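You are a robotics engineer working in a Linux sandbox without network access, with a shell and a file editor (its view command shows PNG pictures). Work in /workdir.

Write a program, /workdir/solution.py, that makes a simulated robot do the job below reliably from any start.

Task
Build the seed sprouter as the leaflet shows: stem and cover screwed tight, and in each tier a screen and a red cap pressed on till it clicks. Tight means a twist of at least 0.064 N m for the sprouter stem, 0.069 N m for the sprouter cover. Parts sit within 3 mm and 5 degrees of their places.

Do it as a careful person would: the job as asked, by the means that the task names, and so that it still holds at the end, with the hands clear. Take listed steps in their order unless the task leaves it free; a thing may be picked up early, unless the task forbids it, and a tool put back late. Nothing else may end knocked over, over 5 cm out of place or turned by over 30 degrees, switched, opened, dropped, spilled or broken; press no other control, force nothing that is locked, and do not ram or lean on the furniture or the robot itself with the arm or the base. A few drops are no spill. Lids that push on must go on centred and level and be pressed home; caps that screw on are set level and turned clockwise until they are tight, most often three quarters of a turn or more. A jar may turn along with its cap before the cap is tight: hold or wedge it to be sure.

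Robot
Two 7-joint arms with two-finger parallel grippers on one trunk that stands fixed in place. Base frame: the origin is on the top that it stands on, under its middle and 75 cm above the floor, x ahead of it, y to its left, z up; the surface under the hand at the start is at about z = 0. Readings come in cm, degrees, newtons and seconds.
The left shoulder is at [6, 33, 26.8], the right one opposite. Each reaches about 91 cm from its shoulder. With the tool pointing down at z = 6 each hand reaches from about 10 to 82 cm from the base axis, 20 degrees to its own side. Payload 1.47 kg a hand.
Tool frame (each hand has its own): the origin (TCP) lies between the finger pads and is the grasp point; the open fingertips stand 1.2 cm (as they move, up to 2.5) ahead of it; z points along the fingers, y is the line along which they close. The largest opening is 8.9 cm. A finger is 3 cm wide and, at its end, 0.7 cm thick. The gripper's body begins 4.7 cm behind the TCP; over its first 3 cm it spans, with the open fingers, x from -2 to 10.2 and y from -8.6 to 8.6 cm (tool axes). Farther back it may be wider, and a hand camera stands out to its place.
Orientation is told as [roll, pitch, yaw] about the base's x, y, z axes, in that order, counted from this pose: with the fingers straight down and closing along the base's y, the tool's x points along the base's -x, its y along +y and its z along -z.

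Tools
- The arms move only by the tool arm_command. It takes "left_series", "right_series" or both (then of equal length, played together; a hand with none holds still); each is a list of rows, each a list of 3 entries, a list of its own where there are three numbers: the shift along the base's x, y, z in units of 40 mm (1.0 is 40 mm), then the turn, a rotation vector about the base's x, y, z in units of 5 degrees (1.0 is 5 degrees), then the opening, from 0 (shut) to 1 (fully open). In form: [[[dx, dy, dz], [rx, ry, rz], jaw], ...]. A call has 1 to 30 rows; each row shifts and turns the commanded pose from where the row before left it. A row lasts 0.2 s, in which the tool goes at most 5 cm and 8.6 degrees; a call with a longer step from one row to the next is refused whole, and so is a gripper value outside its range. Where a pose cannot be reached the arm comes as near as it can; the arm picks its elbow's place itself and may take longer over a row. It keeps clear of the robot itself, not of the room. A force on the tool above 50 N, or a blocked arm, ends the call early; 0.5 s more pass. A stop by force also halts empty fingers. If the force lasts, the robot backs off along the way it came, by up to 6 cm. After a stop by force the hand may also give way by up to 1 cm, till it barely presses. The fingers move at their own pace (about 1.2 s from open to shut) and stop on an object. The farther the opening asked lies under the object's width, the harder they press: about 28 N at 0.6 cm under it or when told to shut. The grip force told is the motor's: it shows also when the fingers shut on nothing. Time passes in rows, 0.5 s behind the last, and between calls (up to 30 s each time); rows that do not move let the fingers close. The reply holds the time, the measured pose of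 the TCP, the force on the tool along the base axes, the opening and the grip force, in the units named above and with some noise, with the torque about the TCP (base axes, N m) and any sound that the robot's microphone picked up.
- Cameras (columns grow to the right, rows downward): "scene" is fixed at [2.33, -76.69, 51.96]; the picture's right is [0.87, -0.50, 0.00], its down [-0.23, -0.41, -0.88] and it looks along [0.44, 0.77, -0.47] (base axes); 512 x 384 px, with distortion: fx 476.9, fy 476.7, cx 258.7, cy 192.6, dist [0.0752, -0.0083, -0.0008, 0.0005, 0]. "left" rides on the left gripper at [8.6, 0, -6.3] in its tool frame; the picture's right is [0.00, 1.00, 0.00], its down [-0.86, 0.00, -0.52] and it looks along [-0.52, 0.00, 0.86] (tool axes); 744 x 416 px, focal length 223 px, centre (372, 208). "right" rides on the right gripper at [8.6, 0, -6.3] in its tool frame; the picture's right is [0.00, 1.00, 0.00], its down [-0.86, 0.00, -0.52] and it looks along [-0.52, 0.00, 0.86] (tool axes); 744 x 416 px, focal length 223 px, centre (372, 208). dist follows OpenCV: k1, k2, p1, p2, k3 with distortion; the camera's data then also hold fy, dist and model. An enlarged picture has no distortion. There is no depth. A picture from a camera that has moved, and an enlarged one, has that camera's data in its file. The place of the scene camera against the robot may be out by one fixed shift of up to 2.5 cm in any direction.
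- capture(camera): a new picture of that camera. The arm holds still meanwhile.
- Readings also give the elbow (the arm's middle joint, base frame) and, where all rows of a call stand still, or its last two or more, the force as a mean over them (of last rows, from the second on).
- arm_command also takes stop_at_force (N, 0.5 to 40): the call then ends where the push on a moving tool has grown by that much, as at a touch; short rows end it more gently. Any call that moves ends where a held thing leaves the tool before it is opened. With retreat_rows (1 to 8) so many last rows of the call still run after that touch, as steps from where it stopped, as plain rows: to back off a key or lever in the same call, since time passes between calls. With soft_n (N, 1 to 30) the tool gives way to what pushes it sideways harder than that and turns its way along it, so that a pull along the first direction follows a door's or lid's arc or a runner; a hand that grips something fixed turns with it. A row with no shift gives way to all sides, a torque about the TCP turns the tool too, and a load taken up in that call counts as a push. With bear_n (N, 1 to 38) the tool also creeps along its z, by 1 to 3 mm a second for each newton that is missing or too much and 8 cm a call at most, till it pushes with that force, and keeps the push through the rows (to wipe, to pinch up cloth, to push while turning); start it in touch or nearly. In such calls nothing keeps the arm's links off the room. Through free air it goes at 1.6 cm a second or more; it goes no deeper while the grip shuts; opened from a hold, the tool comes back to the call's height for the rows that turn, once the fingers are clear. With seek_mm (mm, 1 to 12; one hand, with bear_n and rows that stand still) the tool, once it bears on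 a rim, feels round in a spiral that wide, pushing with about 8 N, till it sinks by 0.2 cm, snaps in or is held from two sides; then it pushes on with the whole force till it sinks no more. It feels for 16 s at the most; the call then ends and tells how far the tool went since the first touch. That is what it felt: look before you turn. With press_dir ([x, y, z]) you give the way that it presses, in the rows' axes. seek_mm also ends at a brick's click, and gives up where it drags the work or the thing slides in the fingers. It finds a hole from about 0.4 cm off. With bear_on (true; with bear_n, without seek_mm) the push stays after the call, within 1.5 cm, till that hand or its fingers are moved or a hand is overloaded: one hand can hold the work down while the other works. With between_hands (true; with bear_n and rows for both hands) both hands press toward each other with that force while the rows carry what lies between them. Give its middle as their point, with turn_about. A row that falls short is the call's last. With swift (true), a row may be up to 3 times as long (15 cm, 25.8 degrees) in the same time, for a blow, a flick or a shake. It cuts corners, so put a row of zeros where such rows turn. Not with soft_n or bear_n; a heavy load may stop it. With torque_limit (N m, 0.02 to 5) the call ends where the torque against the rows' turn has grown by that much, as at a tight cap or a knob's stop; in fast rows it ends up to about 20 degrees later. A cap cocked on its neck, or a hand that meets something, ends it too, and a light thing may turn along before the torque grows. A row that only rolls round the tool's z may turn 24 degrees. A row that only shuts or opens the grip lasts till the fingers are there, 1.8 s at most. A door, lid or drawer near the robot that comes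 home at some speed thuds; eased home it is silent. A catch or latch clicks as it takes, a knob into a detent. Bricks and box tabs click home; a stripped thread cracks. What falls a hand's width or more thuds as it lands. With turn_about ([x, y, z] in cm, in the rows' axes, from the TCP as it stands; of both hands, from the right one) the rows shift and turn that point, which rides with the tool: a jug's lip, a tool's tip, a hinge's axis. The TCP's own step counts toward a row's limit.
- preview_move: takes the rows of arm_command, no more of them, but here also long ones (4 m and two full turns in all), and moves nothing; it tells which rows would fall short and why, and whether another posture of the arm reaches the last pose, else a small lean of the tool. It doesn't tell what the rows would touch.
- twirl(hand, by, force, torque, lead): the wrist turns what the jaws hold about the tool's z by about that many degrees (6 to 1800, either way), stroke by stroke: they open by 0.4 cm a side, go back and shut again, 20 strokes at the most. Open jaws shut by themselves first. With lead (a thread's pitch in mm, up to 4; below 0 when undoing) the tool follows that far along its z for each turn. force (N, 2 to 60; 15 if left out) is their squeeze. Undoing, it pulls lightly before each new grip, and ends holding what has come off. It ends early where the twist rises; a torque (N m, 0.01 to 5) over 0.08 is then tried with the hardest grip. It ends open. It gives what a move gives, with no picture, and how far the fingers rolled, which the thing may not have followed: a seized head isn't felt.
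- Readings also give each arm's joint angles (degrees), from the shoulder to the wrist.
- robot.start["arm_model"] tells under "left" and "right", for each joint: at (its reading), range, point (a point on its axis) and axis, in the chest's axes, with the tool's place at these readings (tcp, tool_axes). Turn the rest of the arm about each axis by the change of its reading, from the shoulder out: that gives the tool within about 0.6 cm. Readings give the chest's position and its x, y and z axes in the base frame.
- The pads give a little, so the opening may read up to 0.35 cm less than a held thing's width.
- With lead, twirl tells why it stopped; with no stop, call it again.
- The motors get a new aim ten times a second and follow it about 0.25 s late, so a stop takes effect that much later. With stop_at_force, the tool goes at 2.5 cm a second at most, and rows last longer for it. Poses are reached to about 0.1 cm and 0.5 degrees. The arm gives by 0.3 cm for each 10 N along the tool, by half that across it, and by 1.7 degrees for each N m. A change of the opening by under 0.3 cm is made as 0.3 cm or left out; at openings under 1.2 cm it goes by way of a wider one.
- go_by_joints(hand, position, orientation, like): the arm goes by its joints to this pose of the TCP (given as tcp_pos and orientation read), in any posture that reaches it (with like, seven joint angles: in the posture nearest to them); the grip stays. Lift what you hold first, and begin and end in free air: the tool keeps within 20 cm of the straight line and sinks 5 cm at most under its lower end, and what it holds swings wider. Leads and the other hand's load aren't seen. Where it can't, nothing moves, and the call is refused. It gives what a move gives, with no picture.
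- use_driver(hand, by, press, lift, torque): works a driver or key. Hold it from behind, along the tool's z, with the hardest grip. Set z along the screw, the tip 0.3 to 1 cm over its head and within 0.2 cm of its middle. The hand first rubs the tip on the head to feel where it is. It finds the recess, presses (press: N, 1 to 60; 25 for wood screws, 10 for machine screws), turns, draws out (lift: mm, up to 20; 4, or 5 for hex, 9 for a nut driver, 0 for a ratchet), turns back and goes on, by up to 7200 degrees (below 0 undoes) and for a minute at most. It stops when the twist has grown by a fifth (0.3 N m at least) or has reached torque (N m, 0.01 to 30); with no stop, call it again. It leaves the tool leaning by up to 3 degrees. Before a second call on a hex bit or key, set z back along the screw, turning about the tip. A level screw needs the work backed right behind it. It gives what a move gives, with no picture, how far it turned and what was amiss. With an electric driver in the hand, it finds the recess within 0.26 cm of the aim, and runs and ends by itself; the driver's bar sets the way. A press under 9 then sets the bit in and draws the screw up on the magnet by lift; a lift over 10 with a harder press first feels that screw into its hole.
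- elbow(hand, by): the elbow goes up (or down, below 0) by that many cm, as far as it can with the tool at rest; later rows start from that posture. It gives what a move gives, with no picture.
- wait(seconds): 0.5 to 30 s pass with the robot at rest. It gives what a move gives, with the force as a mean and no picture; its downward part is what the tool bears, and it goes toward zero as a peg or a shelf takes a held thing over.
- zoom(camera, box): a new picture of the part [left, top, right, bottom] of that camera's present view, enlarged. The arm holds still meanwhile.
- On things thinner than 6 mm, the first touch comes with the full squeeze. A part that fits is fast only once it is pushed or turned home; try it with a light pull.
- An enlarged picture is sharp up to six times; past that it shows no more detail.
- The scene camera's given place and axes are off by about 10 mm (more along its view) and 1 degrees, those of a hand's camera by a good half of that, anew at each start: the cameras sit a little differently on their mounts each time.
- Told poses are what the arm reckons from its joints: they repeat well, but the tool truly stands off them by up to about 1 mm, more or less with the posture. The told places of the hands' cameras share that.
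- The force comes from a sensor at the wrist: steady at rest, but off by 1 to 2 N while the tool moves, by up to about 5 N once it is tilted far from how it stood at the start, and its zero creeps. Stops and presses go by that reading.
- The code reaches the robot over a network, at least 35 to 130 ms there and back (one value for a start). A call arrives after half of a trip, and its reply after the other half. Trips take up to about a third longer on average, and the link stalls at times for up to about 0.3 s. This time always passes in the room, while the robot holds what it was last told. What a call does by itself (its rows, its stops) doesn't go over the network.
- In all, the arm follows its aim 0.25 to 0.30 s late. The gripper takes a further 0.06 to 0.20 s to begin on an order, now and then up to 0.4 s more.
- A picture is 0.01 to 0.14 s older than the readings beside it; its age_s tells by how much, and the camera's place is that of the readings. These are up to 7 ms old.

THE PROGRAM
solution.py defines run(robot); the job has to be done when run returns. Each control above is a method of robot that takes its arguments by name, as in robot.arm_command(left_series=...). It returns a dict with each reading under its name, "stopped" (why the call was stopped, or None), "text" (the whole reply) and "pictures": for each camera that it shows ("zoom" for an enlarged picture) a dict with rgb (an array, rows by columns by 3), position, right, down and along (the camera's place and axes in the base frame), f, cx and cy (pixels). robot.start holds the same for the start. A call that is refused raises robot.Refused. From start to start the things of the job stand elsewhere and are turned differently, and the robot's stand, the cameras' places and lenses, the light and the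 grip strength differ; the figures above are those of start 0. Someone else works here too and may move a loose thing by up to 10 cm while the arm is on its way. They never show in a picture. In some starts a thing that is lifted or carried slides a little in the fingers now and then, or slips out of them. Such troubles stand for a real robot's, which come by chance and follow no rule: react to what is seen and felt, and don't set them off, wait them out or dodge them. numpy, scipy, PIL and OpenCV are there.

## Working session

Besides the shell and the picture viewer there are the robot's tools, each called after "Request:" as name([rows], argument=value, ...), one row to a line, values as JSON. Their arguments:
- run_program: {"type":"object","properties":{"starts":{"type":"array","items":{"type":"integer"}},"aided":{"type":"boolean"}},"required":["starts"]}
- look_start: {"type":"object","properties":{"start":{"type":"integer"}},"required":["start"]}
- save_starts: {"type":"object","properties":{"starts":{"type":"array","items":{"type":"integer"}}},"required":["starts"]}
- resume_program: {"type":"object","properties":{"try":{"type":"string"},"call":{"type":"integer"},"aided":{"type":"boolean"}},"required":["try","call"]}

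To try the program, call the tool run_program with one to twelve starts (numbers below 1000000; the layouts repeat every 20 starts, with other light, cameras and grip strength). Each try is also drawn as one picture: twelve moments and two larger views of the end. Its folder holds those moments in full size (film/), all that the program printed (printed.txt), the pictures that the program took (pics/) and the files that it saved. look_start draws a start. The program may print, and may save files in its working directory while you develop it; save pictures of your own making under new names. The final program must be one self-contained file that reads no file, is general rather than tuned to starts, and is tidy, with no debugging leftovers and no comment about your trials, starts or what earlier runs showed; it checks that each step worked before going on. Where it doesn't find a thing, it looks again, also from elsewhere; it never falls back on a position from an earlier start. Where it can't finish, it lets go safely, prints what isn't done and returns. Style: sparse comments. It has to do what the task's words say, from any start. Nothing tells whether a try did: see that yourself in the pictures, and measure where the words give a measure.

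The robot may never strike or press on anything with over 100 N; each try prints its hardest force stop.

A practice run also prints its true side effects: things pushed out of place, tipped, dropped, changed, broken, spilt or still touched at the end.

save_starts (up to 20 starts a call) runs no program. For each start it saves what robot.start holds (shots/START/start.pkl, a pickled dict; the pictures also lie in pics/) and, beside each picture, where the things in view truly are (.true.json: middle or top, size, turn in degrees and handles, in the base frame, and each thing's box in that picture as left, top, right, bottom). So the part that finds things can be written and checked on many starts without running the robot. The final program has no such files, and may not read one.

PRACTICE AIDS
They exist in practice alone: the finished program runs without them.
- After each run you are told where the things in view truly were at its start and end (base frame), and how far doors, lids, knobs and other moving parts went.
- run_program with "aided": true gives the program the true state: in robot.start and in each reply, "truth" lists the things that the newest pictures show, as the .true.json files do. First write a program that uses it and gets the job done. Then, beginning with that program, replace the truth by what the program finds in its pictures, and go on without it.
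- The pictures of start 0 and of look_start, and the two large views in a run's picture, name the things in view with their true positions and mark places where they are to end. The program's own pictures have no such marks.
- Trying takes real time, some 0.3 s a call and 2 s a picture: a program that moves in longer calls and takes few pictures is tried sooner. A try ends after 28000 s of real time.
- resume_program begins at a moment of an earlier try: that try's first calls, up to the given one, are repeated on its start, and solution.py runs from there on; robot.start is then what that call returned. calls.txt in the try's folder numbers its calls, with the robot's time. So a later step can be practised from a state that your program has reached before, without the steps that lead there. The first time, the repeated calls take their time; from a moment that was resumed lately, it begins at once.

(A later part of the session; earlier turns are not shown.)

```bash
cd /workdir; for s in 9 16 2 24; do echo "== $s"; grep -E "YAWS|twirl|torque_limit" runs/018_start$s/dev.txt | cut -c1-420; done
```

```text
== 9
  53  183.7   l twirl 0 {'by': 1800} [35.01 -0.2  11.92] [ -0.2  -0.2 111.7] F [-0.2  0.   0.4] w 2.15 T [ 0.01 -0.04 -0.01] >> fingers rolled: 1108.0 | strokes: 9 | stopped: it turns too hard, or the strokes slip, at about 0.24 N m
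  57  189.0 YAWS before tighten [('tier', 25.0, 2.4), ('tier', -167.0, 2.4), ('tier', 12.0, 2.2), ('stem', -47.0, 9.0), ('base', -92.0, 3.0)]
  58  191.0   l arm_c 30 {'bear_n': 8, 'torque_limit': 0.11} [34.91 -0.07 11.86] [  -0.1    0.  -150. ] F [-0.3  0.7  0.4] w 1.39 T [-0.02 -0.04 -0.13] >> stopped in row 6 (left hand): the torque grew by the amount asked; the commanded pose is now the measured one
  59  191.0 YAWS after tighten [('tier', 25.0, 2.4), ('tier', -167.0, 2.4), ('tier', 12.0, 2.2), ('stem', -48.0, 9.0), ('base', -92.0, 3.0)]
  61  192.4 YAWS open [('tier', 25.0, 2.4), ('tier', -167.0, 2.4), ('tier', 12.0, 2.2), ('stem', -48.0, 9.0), ('base', -92.0, 3.0)]
  63  195.9   l arm_c 30 {'torque_limit': 0.07} [34.91 -0.07 11.85] [  -0.1   -0.1 -149.8] F [-0.1 -0.2 -0.1] w 1.39 T [0.02 0.   0.04] >> stopped in row 6 (left hand): the torque grew by the amount asked; the commanded pose is now the measured one
  64  195.9 YAWS after check [('tier', 25.0, 2.4), ('tier', -167.0, 2.4), ('tier', 12.0, 2.2), ('stem', -48.0, 9.0), ('base', -92.0, 3.0)]
 413 1055.6   l twirl 0 {'by': 1800} [35.01  0.01 17.29] [  0.7   0.1 -19.3] F [-0.2  0.1  0.5] w 4.39 T [-0.01 -0.02 -0.01] >> stops so far: 1, the hardest at 53 N | fingers rolled: 1140.0 | strokes: 7
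 414 1119.3   l twirl 0 {'by': 1800} [35.02  0.01 17.05] [  0.3   0.3 -19.5] F [-0.4 -0.4  0.6] w 4.39 T [ 0.07 -0.06 -0.01] >> stops so far: 1, the hardest at 53 N | fingers rolled: 900.0 | strokes: 6
 415 1153.1   l twirl 0 {'by': 1800} [35.07  0.13 16.99] [-0.1  0.1 90.8] F [-0.2 -0.2  0.7] w 4.36 T [ 0.03 -0.01 -0.01] >> stops so far: 1, the hardest at 53 N | fingers rolled: 186.0 | strokes: 4 | stopped: it turns too hard, or the strokes slip, at about 0.54 N m
 419 1158.4 YAWS before tighten [('tier', -144.0, 5.4), ('tier', -141.0, 11.4), ('tier', -142.0, 8.4), ('cover', 85.0, 14.5), ('base', -148.0, 3.0)]
 420 1160.7   l arm_c 30 {'bear_n': 8, 'torque_limit': 0.11} [35.07  0.13 16.98] [   0.1    0.1 -153.2] F [-0.7  0.   1.3] w 2.97 T [ 0.03 -0.1  -0.06] >> stops so far: 1, the hardest at 53 N | stopped in row 8 (left hand): the torque grew by the amount asked; the commanded pose is now the measured one
 421 1160.7 YAWS after tighten [('tier', -144.0, 5.4), ('tier', -141.0, 11.4), ('tier', -142.0, 8.4), ('cover', 82.0, 14.5), ('base', -148.0, 3.0)]
 423 1162.2 YAWS open [('tier', -144.0, 5.4), ('tier', -141.0, 11.4), ('tier', -142.0, 8.4), ('cover', 82.0, 14.5), ('base', -148.0, 3.0)]
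 425 1165.6   l arm_c 30 {'torque_limit': 0.07} [35.07  0.13 16.97] [   0.1    0.1 -152.9] F [-0.4 -0.5  0.8] w 2.97 T [ 0.1  -0.07 -0.09] >> stops so far: 1, the hardest at 53 N | stopped in row 6 (left hand): the torque grew by the amount asked; the commanded pose is now the measured one
 426 1165.6 YAWS after check [('tier', -144.0, 5.4), ('tier', -141.0, 11.4), ('tier', -142.0, 8.4), ('cover', 82.0, 14.5), ('base', -148.0, 3.0)]
== 16
  53  189.6   l twirl 0 {'by': 1800} [34.88 -0.05 11.79] [  0.   -0.9 119.7] F [ 0.1  0.  -0.1] w 2.18 T [0.01 0.02 0.  ] >> fingers rolled: 1093.0 | strokes: 9 | stopped: it turns too hard, or the strokes slip, at about 0.30 N m
  57  194.8 YAWS before tighten [('tier', 88.0, 2.4), ('tier', -63.0, 2.4), ('tier', 8.0, 2.4), ('stem', -53.0, 9.0), ('base', -95.0, 3.0)]
  58  196.8   l arm_c 30 {'bear_n': 8, 'torque_limit': 0.11} [34.83  0.11 11.72] [  -0.7    0.  -150.6] F [-1.6  1.3  0.2] w 1.39 T [-0.17 -0.05 -0.08] >> stopped in row 7 (left hand): the torque grew by the amount asked; the commanded pose is now the measured one
  59  196.8 YAWS after tighten [('tier', 88.0, 2.4), ('tier', -63.0, 2.4), ('tier', 8.0, 2.4), ('stem', -54.0, 9.0), ('base', -95.0, 3.0)]
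  61  198.2 YAWS open [('tier', 88.0, 2.4), ('tier', -63.0, 2.4), ('tier', 8.0, 2.4), ('stem', -54.0, 9.0), ('base', -95.0, 3.0)]
  63  201.6   l arm_c 30 {'torque_limit': 0.07} [34.86  0.12 11.78] [  -0.6    0.1 -150.9] F [-0.3  0.9  0. ] w 1.39 T [-0.06 -0.01 -0.12] >> stopped in row 7 (left hand): the torque grew by the amount asked; the commanded pose is now the measured one
  64  201.6 YAWS after check [('tier', 88.0, 2.4), ('tier', -63.0, 2.4), ('tier', 8.0, 2.4), ('stem', -54.0, 9.0), ('base', -95.0, 3.0)]
 473 1186.8   l twirl 0 {'by': 1800} [34.83  0.11 17.09] [  0.4  -0.2 -19.3] F [-0.1 -0.2  0.4] w 4.49 T [ 0.05 -0.02 -0.01] >> stops so far: 1, the hardest at 50 N | fingers rolled: 1140.0 | strokes: 7
 474 1250.7   l twirl 0 {'by': 1800} [34.84  0.1  16.85] [  0.   -0.2 -19.2] F [-0.1 -0.6  0.4] w 4.49 T [ 0.1  -0.02 -0.01] >> stops so far: 1, the hardest at 50 N | fingers rolled: 900.0 | strokes: 6
 475 1285.7   l twirl 0 {'by': 1800} [34.86  0.1  16.73] [-0.2  0.1 86. ] F [-0.2 -0.5  0.3] w 4.39 T [ 0.09 -0.04 -0.01] >> stops so far: 1, the hardest at 50 N | fingers rolled: 149.0 | strokes: 4 | stopped: it turns too hard, or the strokes slip, at about 0.53 N m
 479 1290.9 YAWS before tighten [('tier', -140.0, 5.4), ('tier', -137.0, 11.4), ('tier', -139.0, 8.4), ('cover', -105.0, 14.5), ('base', -148.0, 3.0)]
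 480 1292.9   l arm_c 30 {'bear_n': 8, 'torque_limit': 0.11} [34.95  0.11 16.73] [   0.2    0.1 -150.6] F [-0.2 -0.1  1.1] w 2.92 T [ 0.05 -0.04 -0.12] >> stops so far: 1, the hardest at 50 N | stopped in row 7 (left hand): the torque grew by the amount asked; the commanded pose is now the measured one
 481 1292.9 YAWS after tighten [('tier', -140.0, 5.4), ('tier', -137.0, 11.4), ('tier', -139.0, 8.4), ('cover', -107.0, 14.5), ('base', -148.0, 3.0)]
 483 1294.2 YAWS open [('tier', -140.0, 5.4), ('tier', -137.0, 11.4), ('tier', -139.0, 8.4), ('cover', -107.0, 14.5), ('base', -148.0, 3.0)]
 485 1297.7   l arm_c 30 {'torque_limit': 0.07} [34.95  0.11 16.73] [   0.2    0.1 -151.3] F [ 0.  -0.3  0.4] w 2.92 T [ 0.07 -0.02 -0.12] >> stops so far: 1, the hardest at 50 N | stopped in row 7 (left hand): the torque grew by the amount asked; the commanded pose is now the measured one
 486 1297.7 YAWS after check [('tier', -140.0, 5.4), ('tier', -137.0, 11.4), ('tier', -139.0, 8.4), ('cover', -108.0, 14.5), ('base', -148.0, 3.0)]
== 2
  54  180.5   l twirl 0 {'by': 1800} [34.96 -0.05 12.04] [  0.1   0.7 110. ] F [-0.1 -0.1  0. ] w 2.15 T [ 0.   -0.02  0.  ] >> fingers rolled: 1110.0 | strokes: 9 | stopped: it turns too hard, or the strokes slip, at about 0.31 N m
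  58  185.6 YAWS before tighten [('tier', -139.0, 2.4), ('tier', 93.0, 2.4), ('tier', -90.0, 2.4), ('stem', -50.0, 9.0), ('base', -97.0, 3.0)]
  59  187.4   l arm_c 30 {'bear_n': 8, 'torque_limit': 0.11} [34.94  0.11 11.97] [   0.3   -0.2 -149.7] F [-0.4  0.4  0.2] w 1.4 T [-0.02 -0.04 -0.09] >> stopped in row 6 (left hand): the torque grew by the amount asked; the commanded pose is now the measured one
  60  187.4 YAWS after tighten [('tier', -139.0, 2.4), ('tier', 93.0, 2.4), ('tier', -90.0, 2.4), ('stem', -51.0, 9.0), ('base', -97.0, 3.0)]
  62  188.7 YAWS open [('tier', -139.0, 2.4), ('tier', 93.0, 2.4), ('tier', -90.0, 2.4), ('stem', -51.0, 9.0), ('base', -97.0, 3.0)]
  64  191.8   l arm_c 30 {'torque_limit': 0.07} [34.94  0.11 11.97] [   0.2   -0.2 -150. ] F [-0.1  0.3  0.1] w 1.4 T [-0.05 -0.04 -0.11] >> stopped in row 6 (left hand): the torque grew by the amount asked; the commanded pose is now the measured one
  65  191.8 YAWS after check [('tier', -139.0, 2.4), ('tier', 93.0, 2.4), ('tier', -90.0, 2.4), ('stem', -51.0, 9.0), ('base', -97.0, 3.0)]
 478 1138.3   l twirl 0 {'by': 1800} [34.98  0.09 17.29] [  0.    0.9 -19.4] F [-0.2  0.6  0.1] w 4.45 T [-0.1  -0.03 -0.02] >> stops so far: 1, the hardest at 54 N | fingers rolled: 1140.0 | strokes: 7
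 479 1200.2   l twirl 0 {'by': 1800} [35.04  0.06 17.03] [  0.5   0.1 -19.9] F [0.  0.5 0.1] w 4.45 T [-0.08  0.   -0.02] >> stops so far: 1, the hardest at 54 N | fingers rolled: 900.0 | strokes: 6
 480 1233.5   l twirl 0 {'by': 1800} [35.04  0.15 16.95] [-0.1 -0.7 85.9] F [0.  0.5 0.3] w 4.4 T [-0.08  0.   -0.02] >> stops so far: 1, the hardest at 54 N | fingers rolled: 186.0 | strokes: 4 | stopped: it turns too hard, or the strokes slip, at about 0.55 N m
 483 1237.7 YAWS before tighten [('tier', -105.0, 5.4), ('tier', -102.0, 11.4), ('tier', -103.0, 8.4), ('cover', -109.0, 14.5), ('base', -111.0, 3.0)]
 484 1239.8   l arm_c 30 {'bear_n': 8, 'torque_limit': 0.11} [35.07  0.08 17.  ] [  -0.3    0.5 -152.7] F [ 0.8 -0.2  0.4] w 2.95 T [-0.15 -0.03 -0.07] >> stops so far: 1, the hardest at 54 N | stopped in row 7 (left hand): the torque grew by the amount asked; the commanded pose is now the measured one
 485 1239.8 YAWS after tighten [('tier', -105.0, 5.4), ('tier', -102.0, 11.4), ('tier', -103.0, 8.4), ('cover', -112.0, 14.5), ('base', -111.0, 3.0)]
 487 1241.0 YAWS open [('tier', -105.0, 5.4), ('tier', -102.0, 11.4), ('tier', -103.0, 8.4), ('cover', -112.0, 14.5), ('base', -111.0, 3.0)]
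 489 1244.3   l arm_c 30 {'torque_limit': 0.07} [35.08  0.09 16.99] [  -0.3    0.5 -153.2] F [0.7 0.4 0.2] w 2.92 T [-0.05  0.02 -0.08] >> stops so far: 1, the hardest at 54 N | stopped in row 7 (left hand): the torque grew by the amount asked; the commanded pose is now the measured one
 490 1244.3 YAWS after check [('tier', -105.0, 5.4), ('tier', -102.0, 11.4), ('tier', -103.0, 8.4), ('cover', -112.0, 14.5), ('base', -111.0, 3.0)]
== 24
  54  165.3   r twirl 0 {'by': 1800} [29.97 -0.03 12.06] [-0.1  1.1 83.6] F [ 0.1 -0.3  0.1] w 2.17 T [ 0.04  0.01 -0.01] >> fingers rolled: 960.0 | strokes: 6
  55  198.3   r twirl 0 {'by': 1800} [29.91  0.11 11.97] [   0.2   -0.3 -156.7] F [0.2 0.  0.3] w 2.17 T [0.   0.02 0.  ] >> fingers rolled: 159.0 | strokes: 4 | stopped: it turns too hard, or the strokes slip, at about 0.23 N m
  59  203.2 YAWS before tighten [('tier', -80.0, 2.4), ('tier', -148.0, 2.4), ('tier', -90.0, 2.4), ('stem', -126.0, 9.0), ('base', -94.0, 3.0)]
  60  205.0   r arm_c 30 {'bear_n': 8, 'torque_limit': 0.11} [29.82  0.01 11.89] [ -0.4  -0.5 -46.1] F [-0.4 -0.6  0.7] w 1.37 T [ 0.07 -0.02 -0.1 ] >> stopped in row 6 (right hand): the torque grew by the amount asked; the commanded pose is now the measured one
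  61  205.0 YAWS after tighten [('tier', -80.0, 2.4), ('tier', -148.0, 2.4), ('tier', -90.0, 2.4), ('stem', -127.0, 9.0), ('base', -94.0, 3.0)]
  63  206.3 YAWS open [('tier', -80.0, 2.4), ('tier', -148.0, 2.4), ('tier', -90.0, 2.4), ('stem', -127.0, 9.0), ('base', -94.0, 3.0)]
  65  209.4   r arm_c 30 {'torque_limit': 0.07} [29.81  0.01 11.88] [ -0.4  -0.5 -46.3] F [-0.1 -0.2  0.4] w 1.37 T [ 0.02  0.01 -0.11] >> stopped in row 6 (right hand): the torque grew by the amount asked; the commanded pose is now the measured one
  66  209.4 YAWS after check [('tier', -80.0, 2.4), ('tier', -148.0, 2.4), ('tier', -90.0, 2.4), ('stem', -127.0, 9.0), ('base', -94.0, 3.0)]
```

```bash
cd /workdir && cat dev/ctx.sh dev/seg.sh; awk '/== add cap/{f=1} f' runs/018_start24/dev.txt | head -95 | cut -c1-260
```

```text
#!/bin/bash
# ctx.sh run pattern before after [max]
grep -n -m${5:-1} -B${3:-6} -A${4:-1} -E "$2" runs/$1/dev.txt | cut -d: -f2- | sed -E 's/^[0-9]+-//; s/ +/ /g' | cut -c1-230
#!/bin/bash
# seg.sh run from to
awk -v a=$2 -v b=$3 '$1>=a && $1<=b' /workdir/runs/$1/dev.txt | sed -E 's/ +/ /g; s/\[ /[/g; s/ \]/]/g; s/\{.stop_at_force.: ([0-9]+)\}/s\1/; s/; the commanded pose is now the measured one//; s/arm_c //; s/go_by 0/GO/; s/ q \[.*\]$//' | grep -E "${4:-.}" | cut -c1-${5:-190}
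 127  328.4 == add cap
 128  331.5   r go_by 0  [ 24.97 -55.03  35.01] [-0.1 -0.2 89.9] F [0.  0.  0.3] w 8.89 q [-48. -36.  -1. 129.  -0.  87.  41.]
 129  335.6   l go_by 0  [15.42 -1.99 22.99] [-0.2 21.8  0. ] F [ 0.3 -0.1 -0.2] w 8.89 q [  61.  -14.    2.  131.   21.   74. -125.]
 131  337.0   l arm_c 4  [15.37  8.03 22.99] [-0.2 21.8  0.2] F [ 0.3  0.  -0.4] w 8.89
 132  337.0   -> locate_cap v [38, 39] lean 90 dir 41.9 err [ 0.07 -0.02  0.  ] true [15.0, 3.3, 0.8] yaw -48.0 tilt 89
 132  337.0 == pick left cap
 133  340.4   l go_by 0  [13.83  2.16 22.98] [-0.2  0.1 41.9] F [ 0.1  0.3 -0.1] w 8.89 q [ 74. -30.   1. 145.   1.  65. -63.]
 134  342.1   l arm_c 1  [13.88  2.17 22.93] [-0.2  0.1 41.8] F [ 0.1  0.4 -0.1] w 2.62
 135  349.9   l arm_c 10 {'stop_at_force': 7} [13.86  2.25  5.72] [ 0.   0.  41.8] F [ 0.   0.4 -0.3] w 2.62
 136  349.9 FIT 31 pick cap v [40] m 0.54 d [ 0.06  0.04 -0.07] turn 0.7 err [ 0.12  0.03 -0.07] true [15.0, 3.3, 0.8] yaw -48.0 tilt 89
 137  350.9   l arm_c 2  [13.89  2.22  5.62] [-0.1  0.1 42.5] F [ 0.1  0.5 -0.1] w 2.62
 138  353.7   l arm_c 11 {'stop_at_force': 7} [13.92  2.24  2.59] [ 0.   0.  42.5] F [0.2 0.3 0.1] w 2.62
 139  355.1   l arm_c 1  [13.92  2.23  2.61] [-0.1  0.1 42.5] F [-0.1  0.4  0. ] w 1.52
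 140  356.7   l arm_c 5  [13.93  2.26  5.68] [-0.1  0.1 42.5] F [-0.1  0.4 -0.5] w 1.52
 140  356.7 == hand_over left
 141  358.9   l arm_c 8  [13.93  2.27 23.07] [-0.1  0.  42.5] F [ 0.2  0.2 -0.5] w 1.52
 142  362.9   l go_by 0  [45.01  2.56 22.97] [  0.2 -45.  -90.1] F [ 0.5 -0.1 -0.8] w 1.48 q [ 70.  -7. -44. 133.  55.  45.  78.]
 143  368.8   l arm_c 8 {'stop_at_force': 7} [45.    2.59 10.09] [  0.2 -45.  -90.2] F [ 0.4  0.1 -0.4] w 1.48
 144  370.6   r arm_c 1  [ 25.   -55.01  34.99] [-0.1 -0.2 90. ] F [0.1 0.  0.6] w 2.39
 145  373.3   r go_by 0  [44.96 -9.13 23.01] [ -0.2 -44.9  90.3] F [-0.5  0.3  0.9] w 2.39 q [ 50. -11. -34. 136.  50.  51.  74.]
 146  378.3   r arm_c 7 {'stop_at_force': 7} [45.01 -3.55 14.13] [ -0.2 -45.1  90.1] F [0.  0.  0.7] w 2.39
 147  378.3 FIT 32 hand_over cap v [41] m 0.71 d [0.01 0.24 0.14] turn 0.3 err [ 0.   -0.09  0.07] true [45.0, 0.4, 10.0] yaw 163.0 tilt 45
 148  379.4   r arm_c 2  [44.97 -3.32 14.34] [ -0.2 -45.1  90.2] F [-0.4  0.2  0.8] w 2.39
 149  385.2   r arm_c 27 {'stop_at_force': 3} [45.02 -1.01 11.97] [ -0.2 -45.1  90.2] F [ 0.3 -0.6  1.6] w 2.39 >> TOUCH26
 150  386.2   r arm_c 2  [44.98 -1.22 12.16] [ -0.2 -45.1  90.2] F [-0.1 -0.1  0.6] w 2.39
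 151  387.7   r arm_c 1  [44.99 -1.22 12.16] [ -0.1 -45.1  90.1] F [0.  0.1 0.6] w 1.6
 152  388.9   l arm_c 1  [44.99  2.68  9.99] [  0.2 -45.  -90.2] F [ 0.2  0.1 -0.9] w 2.7
 153  390.5   l arm_c 5  [44.94  6.91 14.21] [  0.2 -45.  -90.1] F [ 0.2  0.2 -1.2] w 2.7
 154  392.1   l arm_c 4  [44.99 16.92 18.19] [  0.2 -45.  -90.1] F [ 0.3  0.2 -0.9] w 2.7
 154  392.1 == insert right
 155  393.2   l arm_c 3  [44.92 16.91 22.87] [  0.2 -45.  -90.1] F [ 0.5  0.2 -1. ] w 2.7
 156  396.1   l go_by 0  [25.   54.94 35.01] [  0.    0.  -89.9] F [ 0.1  0.5 -0.5] w 2.7 q [-48. -36.  -1. 129.  -0.  87.  41.]
 157  397.8   r arm_c 6  [44.96 -1.3  23.08] [ -0.1 -45.1  90.2] F [-0.2 -0.3  0.6] w 1.6
 158  402.7   r go_by 0  [26.51  0.07 23.02] [ 0.2 -0.2  0.1] F [-0.1  0.   0.7] w 1.6 q [  64.  -16.   -5.  133.   -2.   62. -120.]
 159  408.1   r arm_c 7 {'stop_at_force': 7} [26.49  0.02 11.6 ] [ 0.1 -0.2  0.6] F [-0.2  0.   0.8] w 1.6
 160  408.1 FIT 33 sight_stack stack v [42] m 0.55 d [ 0.04 -0.03 -0.06] turn 0.6 err [-0.01 -0.05  0.02] true [29.8, 0.1, 3.0] yaw -94.0 tilt 0
 160  408.1   -> find_mark tier v 42 dir 180.5
 161  408.1 FIT 34 in_hand cap v [43] m 0.79 d [ 0.09  0.   -0.1 ] turn 0.6 err [ 0.   -0.08  0.  ] true [26.2, 0.1, 8.9] yaw 67.0 tilt 0
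 162  409.5   r arm_c 2  [26.52  0.04 11.76] [ 0.1 -0.8  0.6] F [ 0.2 -0.3  0.9] w 1.6
 163  414.8   r arm_c 30 {'stop_at_force': 6} [26.55  0.06  8.47] [ 0.  -0.8  0.6] F [-0.2 -0.3  1.1] w 1.6 >> TOUCH24
 163  414.8 == click_cap right
 164  417.0   r arm_c 12 {'stop_at_force': 20} [26.57  0.1   8.46] [ 0.1 -0.8  0.6] F [-0.1  0.   1.9] w 1.6 >> TOUCH8
 165  418.2   r arm_c 1  [26.52 -0.01  8.43] [ 0.1 -0.8  0.6] F [-0.2 -0.2  0.9] w 2.17
 166  419.8   r arm_c 5  [26.51  0.1  10.26] [ 0.1 -0.8  0.6] F [-0.1 -0.2  0.8] w 2.17
 167  421.2   r arm_c 1  [26.5   0.08 10.23] [ 0.1 -0.8  0.6] F [ 0.1 -0.3  0.8] w 0.0
 168  423.9   r arm_c 12 {'stop_at_force': 5} [26.48  0.09  9.09] [ 0.1 -0.8  0.6] F [-0.1 -0.6  1.7] w 0.0 >> TOUCH11
 169  426.8   r arm_c 15 {'stop_at_force': 32} [26.56  0.22  9.11] [ 0.3 -0.6  0.6] F [-0.7 -0.5  4.3] w 0.0 >> TOUCH12
 170  431.0   r arm_c 25  [26.62  0.4   9.09] [ 0.6 -0.4  0.6] F [-0.9 -1.8  6.4] w 0.0 >> stops so far: 1, the hardest at 52 N | stopped in row 19 (right hand): the force on the tool passed its limit at 52 N (the readings are from after the stop); the command
 171  432.6   r arm_c 5  [26.61  0.4  11.96] [ 0.6 -0.4  0.6] F [-0.1 -0.2  0.9] w 0.0 >> stops so far: 1, the hardest at 52 N
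 171  432.6 == on_stack cap right
 172  434.4   r arm_c 6  [26.61  0.3  22.88] [ 0.6 -0.4  0.6] F [-0.4 -0.3  0.9] w 0.0 >> stops so far: 1, the hardest at 52 N
 173  436.9   r go_by 0  [25.43 -1.11 22.95] [   0.2   21.8 -119.9] F [-0.2 -0.2  0.8] w 0.0 q [ 16. -44.  40. 153.  42.  48. -33.] >> stops so far: 1, the hardest at 52 N
 174  439.1   r arm_c 1  [25.42 -1.1  22.96] [   0.3   21.8 -119.8] F [-0.3 -0.2  1. ] w 8.89 >> stops so far: 1, the hardest at 52 N
 175  439.1 FIT 35 sight_stack stack v [44] m 0.55 d [-0.03  0.13 -0.02] turn 0.3 err [-0.03  0.07 -0.  ] true [29.8, 0.1, 3.0] yaw -94.0 tilt 0
 176  439.1 FIT 36 on_stack cap v [45] m 0.87 d [0.06 0.05 0.32] turn 0.2 err [-0.07 -0.02  0.11] true [26.3, 0.2, 5.7] yaw 71.0 tilt 0
 176  439.1 == take_hold cap
 177  442.1   r go_by 0  [26.69  0.18 22.99] [0.1 0.2 0.3] F [-0.2 -0.3  0.9] w 8.89 q [  62.  -15.   -4.  132.   -1.   63. -121.] >> stops so far: 1, the hardest at 52 N
 178  443.9   r arm_c 1  [26.67  0.18 22.97] [0.1 0.2 0.3] F [-0.1 -0.2  1.1] w 2.2 >> stops so far: 1, the hardest at 52 N
 179  449.3   r arm_c 7 {'stop_at_force': 7} [26.65  0.13 11.45] [0.  0.2 0.2] F [-0.2 -0.2  0.9] w 2.2 >> stops so far: 1, the hardest at 52 N
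 180  452.4   r arm_c 12 {'stop_at_force': 7} [26.69  0.2   8.43] [0.1 0.1 0.2] F [ 0.  -0.2  0.9] w 2.2 >> stops so far: 1, the hardest at 52 N
 181  453.6   r arm_c 1  [26.69  0.2   8.43] [0.1 0.1 0.2] F [-0.1  0.   1.1] w 1.6 >> stops so far: 1, the hardest at 52 N
 182  454.6   r arm_c 2  [26.55  0.13  8.45] [0.1 0.1 0.2] F [0.1 0.  1.1] w 1.6 >> stops so far: 1, the hardest at 52 N
 182  454.6 == click_cap right
 183  456.8   r arm_c 12 {'stop_at_force': 20} [26.61  0.21  8.43] [0.  0.2 0.2] F [-0.2 -0.1  1.7] w 1.6 >> stops so far: 1, the hardest at 52 N | TOUCH8
 184  457.8   r arm_c 1  [26.61  0.1   8.43] [0.1 0.1 0.2] F [-0.2 -0.1  1. ] w 2.17 >> stops so far: 1, the hardest at 52 N
 185  459.3   r arm_c 5  [26.59  0.17 10.24] [0.1 0.1 0.2] F [ 0.  -0.1  0.7] w 2.17 >> stops so far: 1, the hardest at 52 N
 186  460.5   r arm_c 1  [26.59  0.17 10.24] [0.1 0.1 0.2] F [ 0.  -0.1  0.6] w 0.0 >> stops so far: 1, the hardest at 52 N
 187  463.0   r arm_c 12 {'stop_at_force': 5} [26.6   0.18  9.12] [0.1 0.1 0.2] F [-0.1 -0.4  1.5] w 0.0 >> stops so far: 1, the hardest at 52 N | TOUCH10
 188  465.9   r arm_c 15 {'stop_at_force': 32} [26.63  0.3   9.08] [0.1 0.1 0.2] F [-0.7 -1.   4.2] w 0.0 >> stops so far: 1, the hardest at 52 N | TOUCH12
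 189  470.1   r arm_c 25  [26.69  0.5   9.07] [0.3 0.5 0.3] F [-0.8 -1.4  5.9] w 0.0 >> stops so far: 2, the hardest at 52 N | stopped in row 19 (right hand): the force on the tool passed its limit at 52 N (the readings are from after the stop); the commanded 
 190  471.7   r arm_c 5  [26.69  0.44 11.98] [0.4 0.4 0.3] F [ 0.  -0.4  1. ] w 0.0 >> stops so far: 2, the hardest at 52 N
 190  471.7 == on_stack cap right
 191  473.5   r arm_c 6  [26.74  0.46 22.9 ] [0.4 0.4 0.3] F [ 0.1 -0.3  0.8] w 0.0 >> stops so far: 2, the hardest at 52 N
 192  477.2   r go_by 0  [25.4  -0.88 22.99] [   0.1   22.1 -119.9] F [-0.2  0.   1. ] w 0.0 q [101. -44. -40. 153. -40.  47.  29.] >> stops so far: 2, the hardest at 52 N
 193  479.2   r arm_c 1  [25.41 -0.89 22.99] [   0.1   22.1 -119.9] F [-0.1 -0.1  0.9] w 8.85 >> stops so far: 2, the hardest at 52 N
 194  479.2 FIT 37 sight_stack stack v [46] m 0.56 d [ 0.01 -0.05 -0.08] turn 0.3 err [-0.01 -0.1  -0.09] true [29.8, 0.2, 3.0] yaw -94.0 tilt 0
 195  479.2 FIT 38 on_stack cap v [47] m 0.89 d [0.02 0.11 0.37] turn 0.3 err [ 0.01 -0.08  0.09] true [26.2, 0.3, 5.7] yaw 73.0 tilt 0
 195  479.2 == take_hold cap
 196  483.4   r go_by 0  [26.64  0.21 23.01] [ 0.2 -0.1  0. ] F [ 0.  -0.3  1.2] w 8.85 q [  63.  -15.   -4.  132.   -1.   62. -121.] >> stops so far: 2, the hardest at 52 N
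 197  485.2   r arm_c 1  [26.66  0.22 23.  ] [-0.2 -0.1  0. ] F [-0.4 -0.2  1.1] w 2.2 >> stops so far: 2, the hardest at 52 N
 198  490.7   r arm_c 7 {'stop_at_force': 7} [26.6   0.21 11.34] [-0.2 -0.1 -0.1] F [-0.1 -0.2  1.4] w 2.2 >> stops so far: 2, the hardest at 52 N
 199  493.7   r arm_c 12 {'stop_at_force': 7} [26.61  0.19  8.39] [-0.2 -0.1 -0.1] F [-0.2 -0.2  1.2] w 2.2 >> stops so far: 2, the hardest at 52 N
 200  494.9   r arm_c 1  [26.61  0.19  8.39] [-0.2 -0.1 -0.1] F [-0.1 -0.2  1.2] w 1.6 >> stops so far: 2, the hardest at 52 N
 201  496.1   r arm_c 3  [26.59  0.09  8.41] [-0.2 -0.1 -0.1] F [-0.2 -0.1  1.1] w 1.6 >> stops so far: 2, the hardest at 52 N
 201  496.1 == click_cap right
 202  498.1   r arm_c 12 {'stop_at_force': 20} [26.64  0.1   8.4 ] [-0.2 -0.1 -0.1] F [-0.5 -0.7  2.5] w 1.6 >> stops so far: 2, the hardest at 52 N | TOUCH8
 203  499.1   r arm_c 1  [26.64  0.1   8.39] [-0.2 -0.1 -0.1] F [-0.5 -0.2  1.1] w 2.17 >> stops so far: 2, the hardest at 52 N
 204  500.7   r arm_c 5  [26.62  0.06 10.18] [-0.2 -0.1 -0.1] F [-0.6 -0.3  1. ] w 2.17 >> stops so far: 2, the hardest at 52 N
 205  501.9   r arm_c 1  [26.62  0.06 10.17] [-0.2 -0.1 -0.1] F [-0.4 -0.2  1.2] w 0.0 >> stops so far: 2, the hardest at 52 N
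 206  504.6   r arm_c 12 {'stop_at_force': 5} [26.63  0.15  9.1 ] [-0.2 -0.1 -0.1] F [-0.7 -0.7  2.1] w 0.0 >> stops so far: 2, the hardest at 52 N | TOUCH11
 207  507.6   r arm_c 15 {'stop_at_force': 32} [26.67  0.25  9.08] [0.1 0.1 0. ] F [-0.7 -1.1  4.7] w 0.0 >> stops so far: 2, the hardest at 52 N | TOUCH12
 208  511.8   r arm_c 25  [26.72  0.39  9.09] [0.4 0.4 0. ] F [-1.1 -1.6  6.3] w 0.0 >> stops so far: 3, the hardest at 54 N | stopped in row 19 (right hand): the force on the tool passed its limit at 54 N (the readings are from after the stop); the commanded 
 209  513.4   r arm_c 5  [26.7   0.39 11.94] [0.4 0.3 0. ] F [-0.4 -0.2  1. ] w 0.0 >> stops so far: 3, the hardest at 54 N
 209  513.4 == on_stack cap right
 210  515.1   r arm_c 6  [26.73  0.39 22.85] [0.4 0.4 0.1] F [-0.5  0.   1. ] w 0.0 >> stops so far: 3, the hardest at 54 N
```

View /workdir/runs/018_start24/film.png

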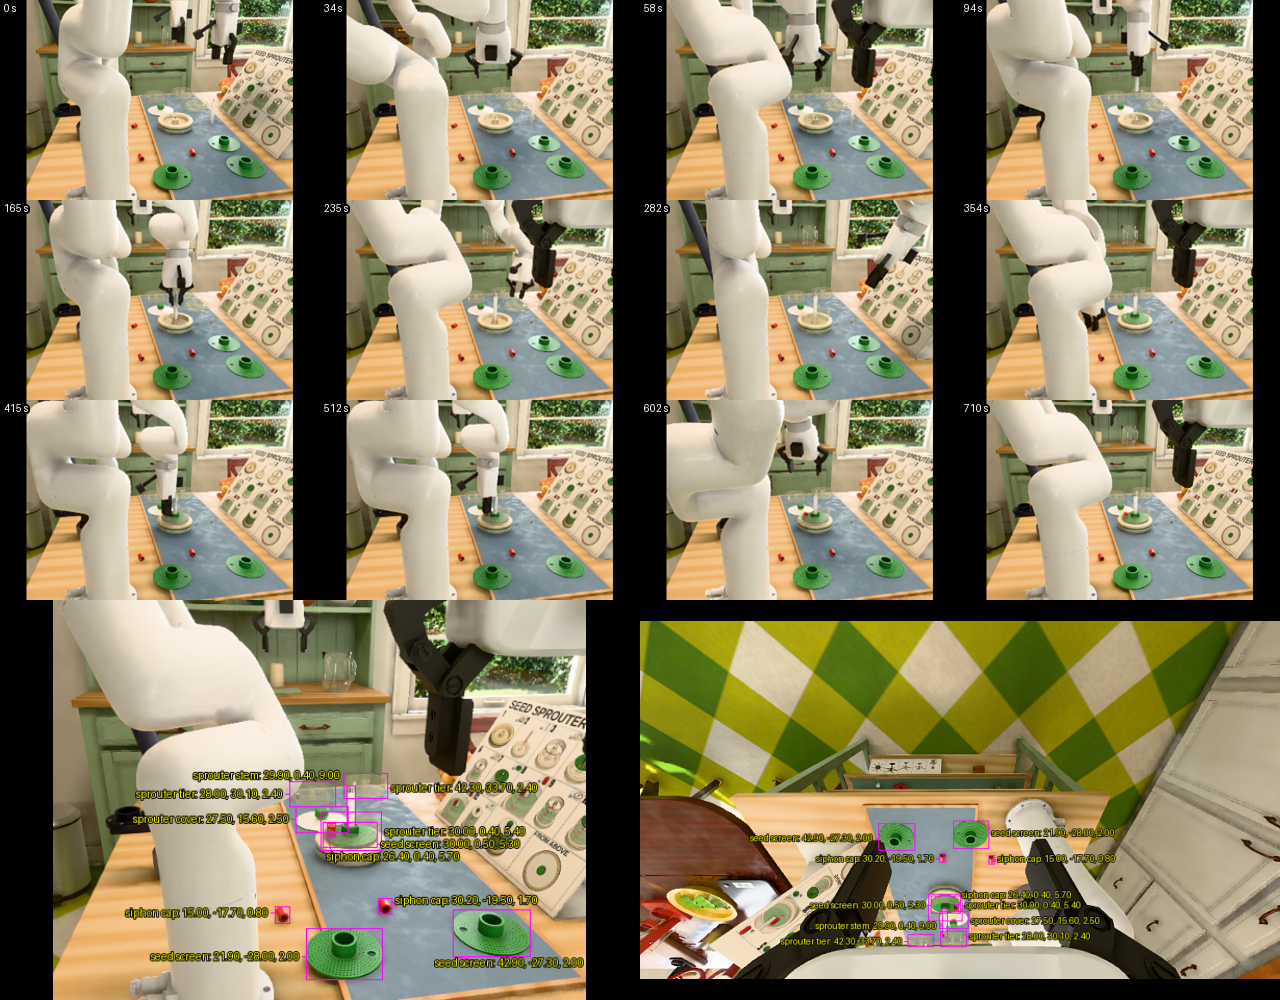

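```bash
cd /workdir && cat > dev/clicks.py <<'E'
import sys,re,glob
for d in sorted(glob.glob(f'runs/{sys.argv[1]}_start*')):
    L=open(d+'/dev.txt').read().split('\n')
    for i,l in enumerate(L):
        if '== click_cap' in l:
            out=[]
            prev=[x for x in L[max(0,i-3):i] if 'arm_c' in x][-1:]
            for x in prev+L[i+1:i+12]:
                if '==' in x: break
                if 'arm_c' not in x: continue
                f=re.search(r"stop_at_force': (\d+)",x); b=re.search(r"bear_n': (\d+)",x)
                p=re.findall(r'\[([^\]]*)\]',x)
                pos=[float(v) for v in p[0].split()]; F=[float(v) for v in p[2].split()]
                big='passed its limit' in x
                if f or b or big or 'heard' in x:
                    out.append(f"{'s'+f.group(1) if f else 'b'+b.group(1) if b else '50' if big else '-'}{'!' if 'heard' in x else ''}({pos[0]:.2f},{pos[1]:.2f},{pos[2]:.2f} F{F[0]:.0f},{F[1]:.0f},{F[2]:.0f})")
            print(d[5:], l.split()[-1][0], ' '.join(out))
E
python3 dev/clicks.py 018 | cut -c1-220; python3 dev/clicks.py 015 | cut -c1-220
```

```text
018_start16 r b8(31.56,0.10,8.45 F-0,0,1) s20!(31.61,0.12,8.34 F-0,-0,-0)
018_start16 l s6(31.65,0.12,11.49 F-0,-0,1) s20!(31.62,0.11,11.36 F-0,-0,1)
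018_start16 l s6(31.59,0.09,14.35 F-0,-0,1) s20!(31.57,0.04,14.20 F-1,0,1)
018_start2 r s6(31.72,0.16,8.78 F0,-0,1) s20(31.76,0.20,8.77 F0,-0,2) s5(31.76,0.19,9.19 F0,-0,2) s32(31.75,0.36,9.17 F-1,-0,4) 50!(31.81,0.46,9.06 F-1,-2,6)
018_start2 l b8(31.69,0.03,11.70 F-0,1,2) s20(31.77,-0.03,11.72 F-0,1,2) s5(31.80,-0.07,12.18 F-0,1,4) s32!(31.77,-0.07,12.06 F-1,1,2)
018_start2 l b8(31.68,0.01,14.51 F-0,0,1) s20(31.73,-0.07,14.52 F-0,1,2) s5(31.73,-0.05,15.19 F0,1,1) s32!(31.75,-0.07,15.05 F-1,1,2)
018_start24 r s6(26.55,0.06,8.47 F-0,-0,1) s20(26.57,0.10,8.46 F-0,0,2) s5(26.48,0.09,9.09 F-0,-1,2) s32(26.56,0.22,9.11 F-1,-0,4) 50(26.62,0.40,9.09 F-1,-2,6)
018_start24 r s20(26.61,0.21,8.43 F-0,-0,2) s5(26.60,0.18,9.12 F-0,-0,2) s32(26.63,0.30,9.08 F-1,-1,4) 50(26.69,0.50,9.07 F-1,-1,6)
018_start24 r s20(26.64,0.10,8.40 F-0,-1,2) s5(26.63,0.15,9.10 F-1,-1,2) s32(26.67,0.25,9.08 F-1,-1,5) 50(26.72,0.39,9.09 F-1,-2,6)
018_start24 r s20(26.65,0.27,8.49 F0,-0,2) s5(26.64,0.30,9.10 F-0,-0,2) s32(26.68,0.41,9.10 F-1,-1,4) 50(26.72,0.59,9.08 F-1,-2,7)
018_start24 r s20(26.70,0.22,8.41 F0,0,2) s5(26.72,0.19,9.09 F-0,-0,2) s32(26.79,0.37,9.09 F-1,-1,5) 50(26.87,0.58,9.07 F-1,-0,6)
018_start24 r s20(26.76,0.19,8.42 F-0,-0,3) s5(26.70,0.26,9.08 F-0,-1,2) s32(26.77,0.39,9.09 F-0,-1,4) 50(26.84,0.59,9.08 F-1,-2,6)
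018_start24 r s20(26.76,0.27,8.41 F-0,-0,2) s5(26.78,0.30,9.10 F-0,-1,2) s32(26.85,0.43,9.08 F-1,-0,4) 50(26.94,0.65,9.09 F-1,-2,6)
018_start9 r s6(31.85,0.02,8.11 F1,0,2) s20(31.87,0.10,8.10 F1,0,2) s5(31.83,0.11,9.11 F0,-0,2) s32!(31.88,0.07,9.02 F0,-1,2)
018_start9 r s11(31.79,0.03,11.54 F1,0,2) s20(31.79,0.07,11.54 F1,0,2) s5(31.79,0.08,12.14 F1,1,1) s32(31.77,0.19,12.15 F0,0,4) 50!(31.76,0.30,12.01 F-0,-2,5)
018_start9 l s6(31.88,0.02,14.55 F-0,-0,2) s20(31.89,-0.01,14.55 F-0,-0,1) s5(31.85,0.03,15.13 F-0,0,2) s32!(31.87,-0.06,15.03 F-1,0,3)
```

```bash
cd /workdir && dev/ctx.sh 018_start16 TROUBLE 12 3 2; echo; dev/ctx.sh 018_start2 TROUBLE 10 3 2
```

```text
 97 270.1 FIT 23 on_stack tier v [31] m 0.33 d [ 0.04 0.04 -0.07] turn 0.1 err [ 0.05 0.08 -0.03] true [34.8, 0.1, 5.4] yaw -89.0 tilt 0
 97 270.1 -> find_mark tier v 31 dir 180.4
 97 270.1 == add screen
 98 273.9 l go_by 0 [25.04 55.01 34.99] [ -0.1 -0.1 -90. ] F [ 0.2 0.2 -0.1] w 8.87 q [-48. -36. -0. 129. -0. 87. 41.]
 99 276.9 r go_by 0 [ 46.99 -15.31 23.03] [ 0.1 22. -150. ] F [-0.6 0. -0.3] w 8.87 q [-21. -24. 42. 142. 31. 38. -30.]
 100 276.9 FIT 24 inspect screen v [32] m 0.83 d [ 0.06 -0.03 0. ] turn 0.8 err [-0.01 0.06 0.01] true [47.5, -15.0, 2.0] yaw -90.0 tilt 0
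 100 276.9 -> find_mark screen v 32 dir 179.5
 100 276.9 == pick right screen
 101 280.0 r go_by 0 [ 48.56 -15.83 23.01] [ -0.1 24.5 -40.4] F [-0.4 -0.1 -0.1] w 8.87 q [ 7. 9. 6. 106. 19. 81. -132.]
 102 281.5 r arm_c 1 [ 48.49 -15.77 23.02] [ -0.2 24.5 -40.4] F [-0.5 -0.2 -0.2] w 4.45
 7} [ 48.48 -15.82 6.92] [ -0.2 24.5 -40.4] F [-0.5 -0.1 0.2] w 4.45
 104 288.8 FIT 25 pick screen v [33] m 0.22 d [-0.47 0.02 -0.01] turn 0.1 err [ 5.91 -1.52 0.01] true [41.1, -13.4, 2.0] yaw -89.0 tilt 0
 104 288.8 TROUBLE pick the screen is not where it was expected
 104 288.8 == clear_hands
 105 291.2 r arm_c 8 [ 48.47 -15.81 23.1 ] [ -0.2 24.5 -40.4] F [-0.6 -0.1 -0.1] w 4.45
 106 295.5 r go_by 0 [ 24.96 -55. 35.01] [-0.1 -0.1 90. ] F [-0.4 -0.1 0. ] w 4.45 q [-49. -36. -0. 129. -0. 87. 41.]
--
 200 503.1 l arm_c 5 [28.64 33.77 7.45] [ 0.2 24.1 103.2] F [-0.7 -0.2 -0.1] w 2.41
 200 503.1 == insert left
 201 505.3 l arm_c 8 [28.62 33.75 22.99] [ 0.2 24.1 103.2] F [-0.6 -0.1 -0.2] w 2.41
 202 508.5 l go_by 0 [45.98 1.23 23. ] [ 0.2 23.9 5.3] F [ 0. 0.2 -0.4] w 2.41 q [ 22. 24. 12. 85. 10. 90. -142.]
 7} [45.95 1.15 19.13] [ 0.2 23.9 5.2] F [ 0.2 0.1 -0.4] w 2.41
 204 511.7 FIT 41 sight_stack stack v [54] m 0.50 d [0.06 0.03 0.03] turn 0.3 err [-0. 0.09 0.01] true [34.8, 0.1, 3.0] yaw -95.0 tilt 0
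 7} [36.08 0.3 19.16] [ 0.2 23.9 5.2] F [ 0.1 0.1 -0.4] w 2.41
 206 517.0 FIT 42 in_hand tier v [55] m 0.61 d [-0.01 0.02 -0.05] turn 0.1 err [-0.02 0.01 -0.05] true [34.8, 0.2, 17.1] yaw -90.0 tilt 0
 206 517.0 -> find_mark tier v 55 dir 179.9
 207 518.3 l arm_c 2 [36.11 0.31 19.27] [ 0.2 23.9 5.3] F [ 0. 0. -0.3] w 2.41
 6} [36.06 0.31 11.75] [ 0.2 23.9 5.3] F [-0.1 -0.1 -0.3] w 2.41
 6} [36.12 0.21 10.51] [ 0.2 23.9 5.2] F [ 0.2 0.1 -0.3] w 2.31 >> stops so far: 1, the hardest at 50 N | stopped in row 8 (left hand): the force on the tool passed its limit at 50 N (the readings are from after the stop); the com
 209 527.1 TROUBLE insert stopped in row 8 (left hand): the force on the tool passed its limit at 50 N (the readings are from after the stop); the commanded pose is now the measured one
 209 527.1 == clear_hands
 1, the hardest at 50 N
 210 529.0 == put_down left

 99 258.0 -> find_mark tier v 31 dir 178.9
 99 258.0 == add screen
 100 260.5 r go_by 0 [ 45.3 -16.18 22.99] [ 0.1 21.9 -149.8] F [0.2 0.3 0.3] w 8.88 q [-13. -26. 34. 145. 29. 39. -30.]
 101 260.5 FIT 24 inspect screen v [32] m 0.84 d [-0.04 -0.12 -0.14] turn 0.5 err [ 0.07 -0.13 -0.03] true [45.6, -16.0, 2.0] yaw -108.0 tilt 0
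 101 260.5 -> find_mark screen v 32 dir 161.7
 101 260.5 == pick right screen
 102 263.4 r go_by 0 [ 46.47 -17.02 22.96] [ -0.7 24.4 -48.7] F [ 1.6 -0.8 0. ] w 8.88 q [ -9. 3. 20. 114. 20. 78. -127.]
 103 265.7 r arm_c 1 [ 46.55 -17.09 23.02] [ -0.7 24.4 -48.6] F [ 1.4 -0.9 -0.3] w 4.45
 7} [ 46.57 -17.04 6.84] [ -0.6 24.4 -48.5] F [ 1.2 -1. -0.1] w 4.45
 105 273.0 FIT 25 pick screen v [33] m 0.15 d [ 0.12 0.04 -0.03] turn 0.3 err [ 7.49 -2.19 -0.06] true [38.3, -13.9, 2.0] yaw -104.0 tilt 0
 105 273.0 TROUBLE pick the screen is not where it was expected
 105 273.0 == clear_hands
 106 275.3 r arm_c 8 [ 46.53 -17.07 22.96] [ -0.7 24.4 -48.6] F [ 1.2 -0.8 -0.3] w 4.45
 107 279.3 r go_by 0 [ 25. -55.04 34.98] [ 0. 0. 90.] F [0.2 0. 0.2] w 4.45 q [-48. -36. -1. 129. -0. 87. 41.]
--
 270 628.1 -> locate_cap v [67, 68] lean 90 dir -76.2 err [ 0.06 0.03 -0.11] true [50.7, -6.9, 1.7] yaw -166.0 tilt 90
 270 628.1 == pick right cap
 1, the hardest at 54 N
 1, the hardest at 54 N
 7} [50.4 -5.29 6.55] [ 0.1 0.1 -76.1] F [-0.1 -0.4 0.5] w 2.67 >> stops so far: 1, the hardest at 54 N
 274 640.6 FIT 53 pick cap v [69] m 0.63 d [-0.03 0.02 0.08] turn 0.2 err [ 0.03 0.05 -0.03] true [50.7, -6.9, 1.7] yaw -166.0 tilt 90
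 1, the hardest at 54 N
 7} [50.32 -5.34 3.6 ] [ 0. 0.1 -76.1] F [ 0.2 -0.2 0.7] w 2.67 >> stops so far: 1, the hardest at 54 N
 1, the hardest at 54 N
 1, the hardest at 54 N | stopped in row 5 (right hand): the held thing left the tool; the commanded pose is now the measured one
 278 647.5 TROUBLE pick stopped in row 5 (right hand): the held thing left the tool; the commanded pose is now the measured one
 278 647.5 == clear_hands
 1, the hardest at 54 N
 1, the hardest at 54 N
```

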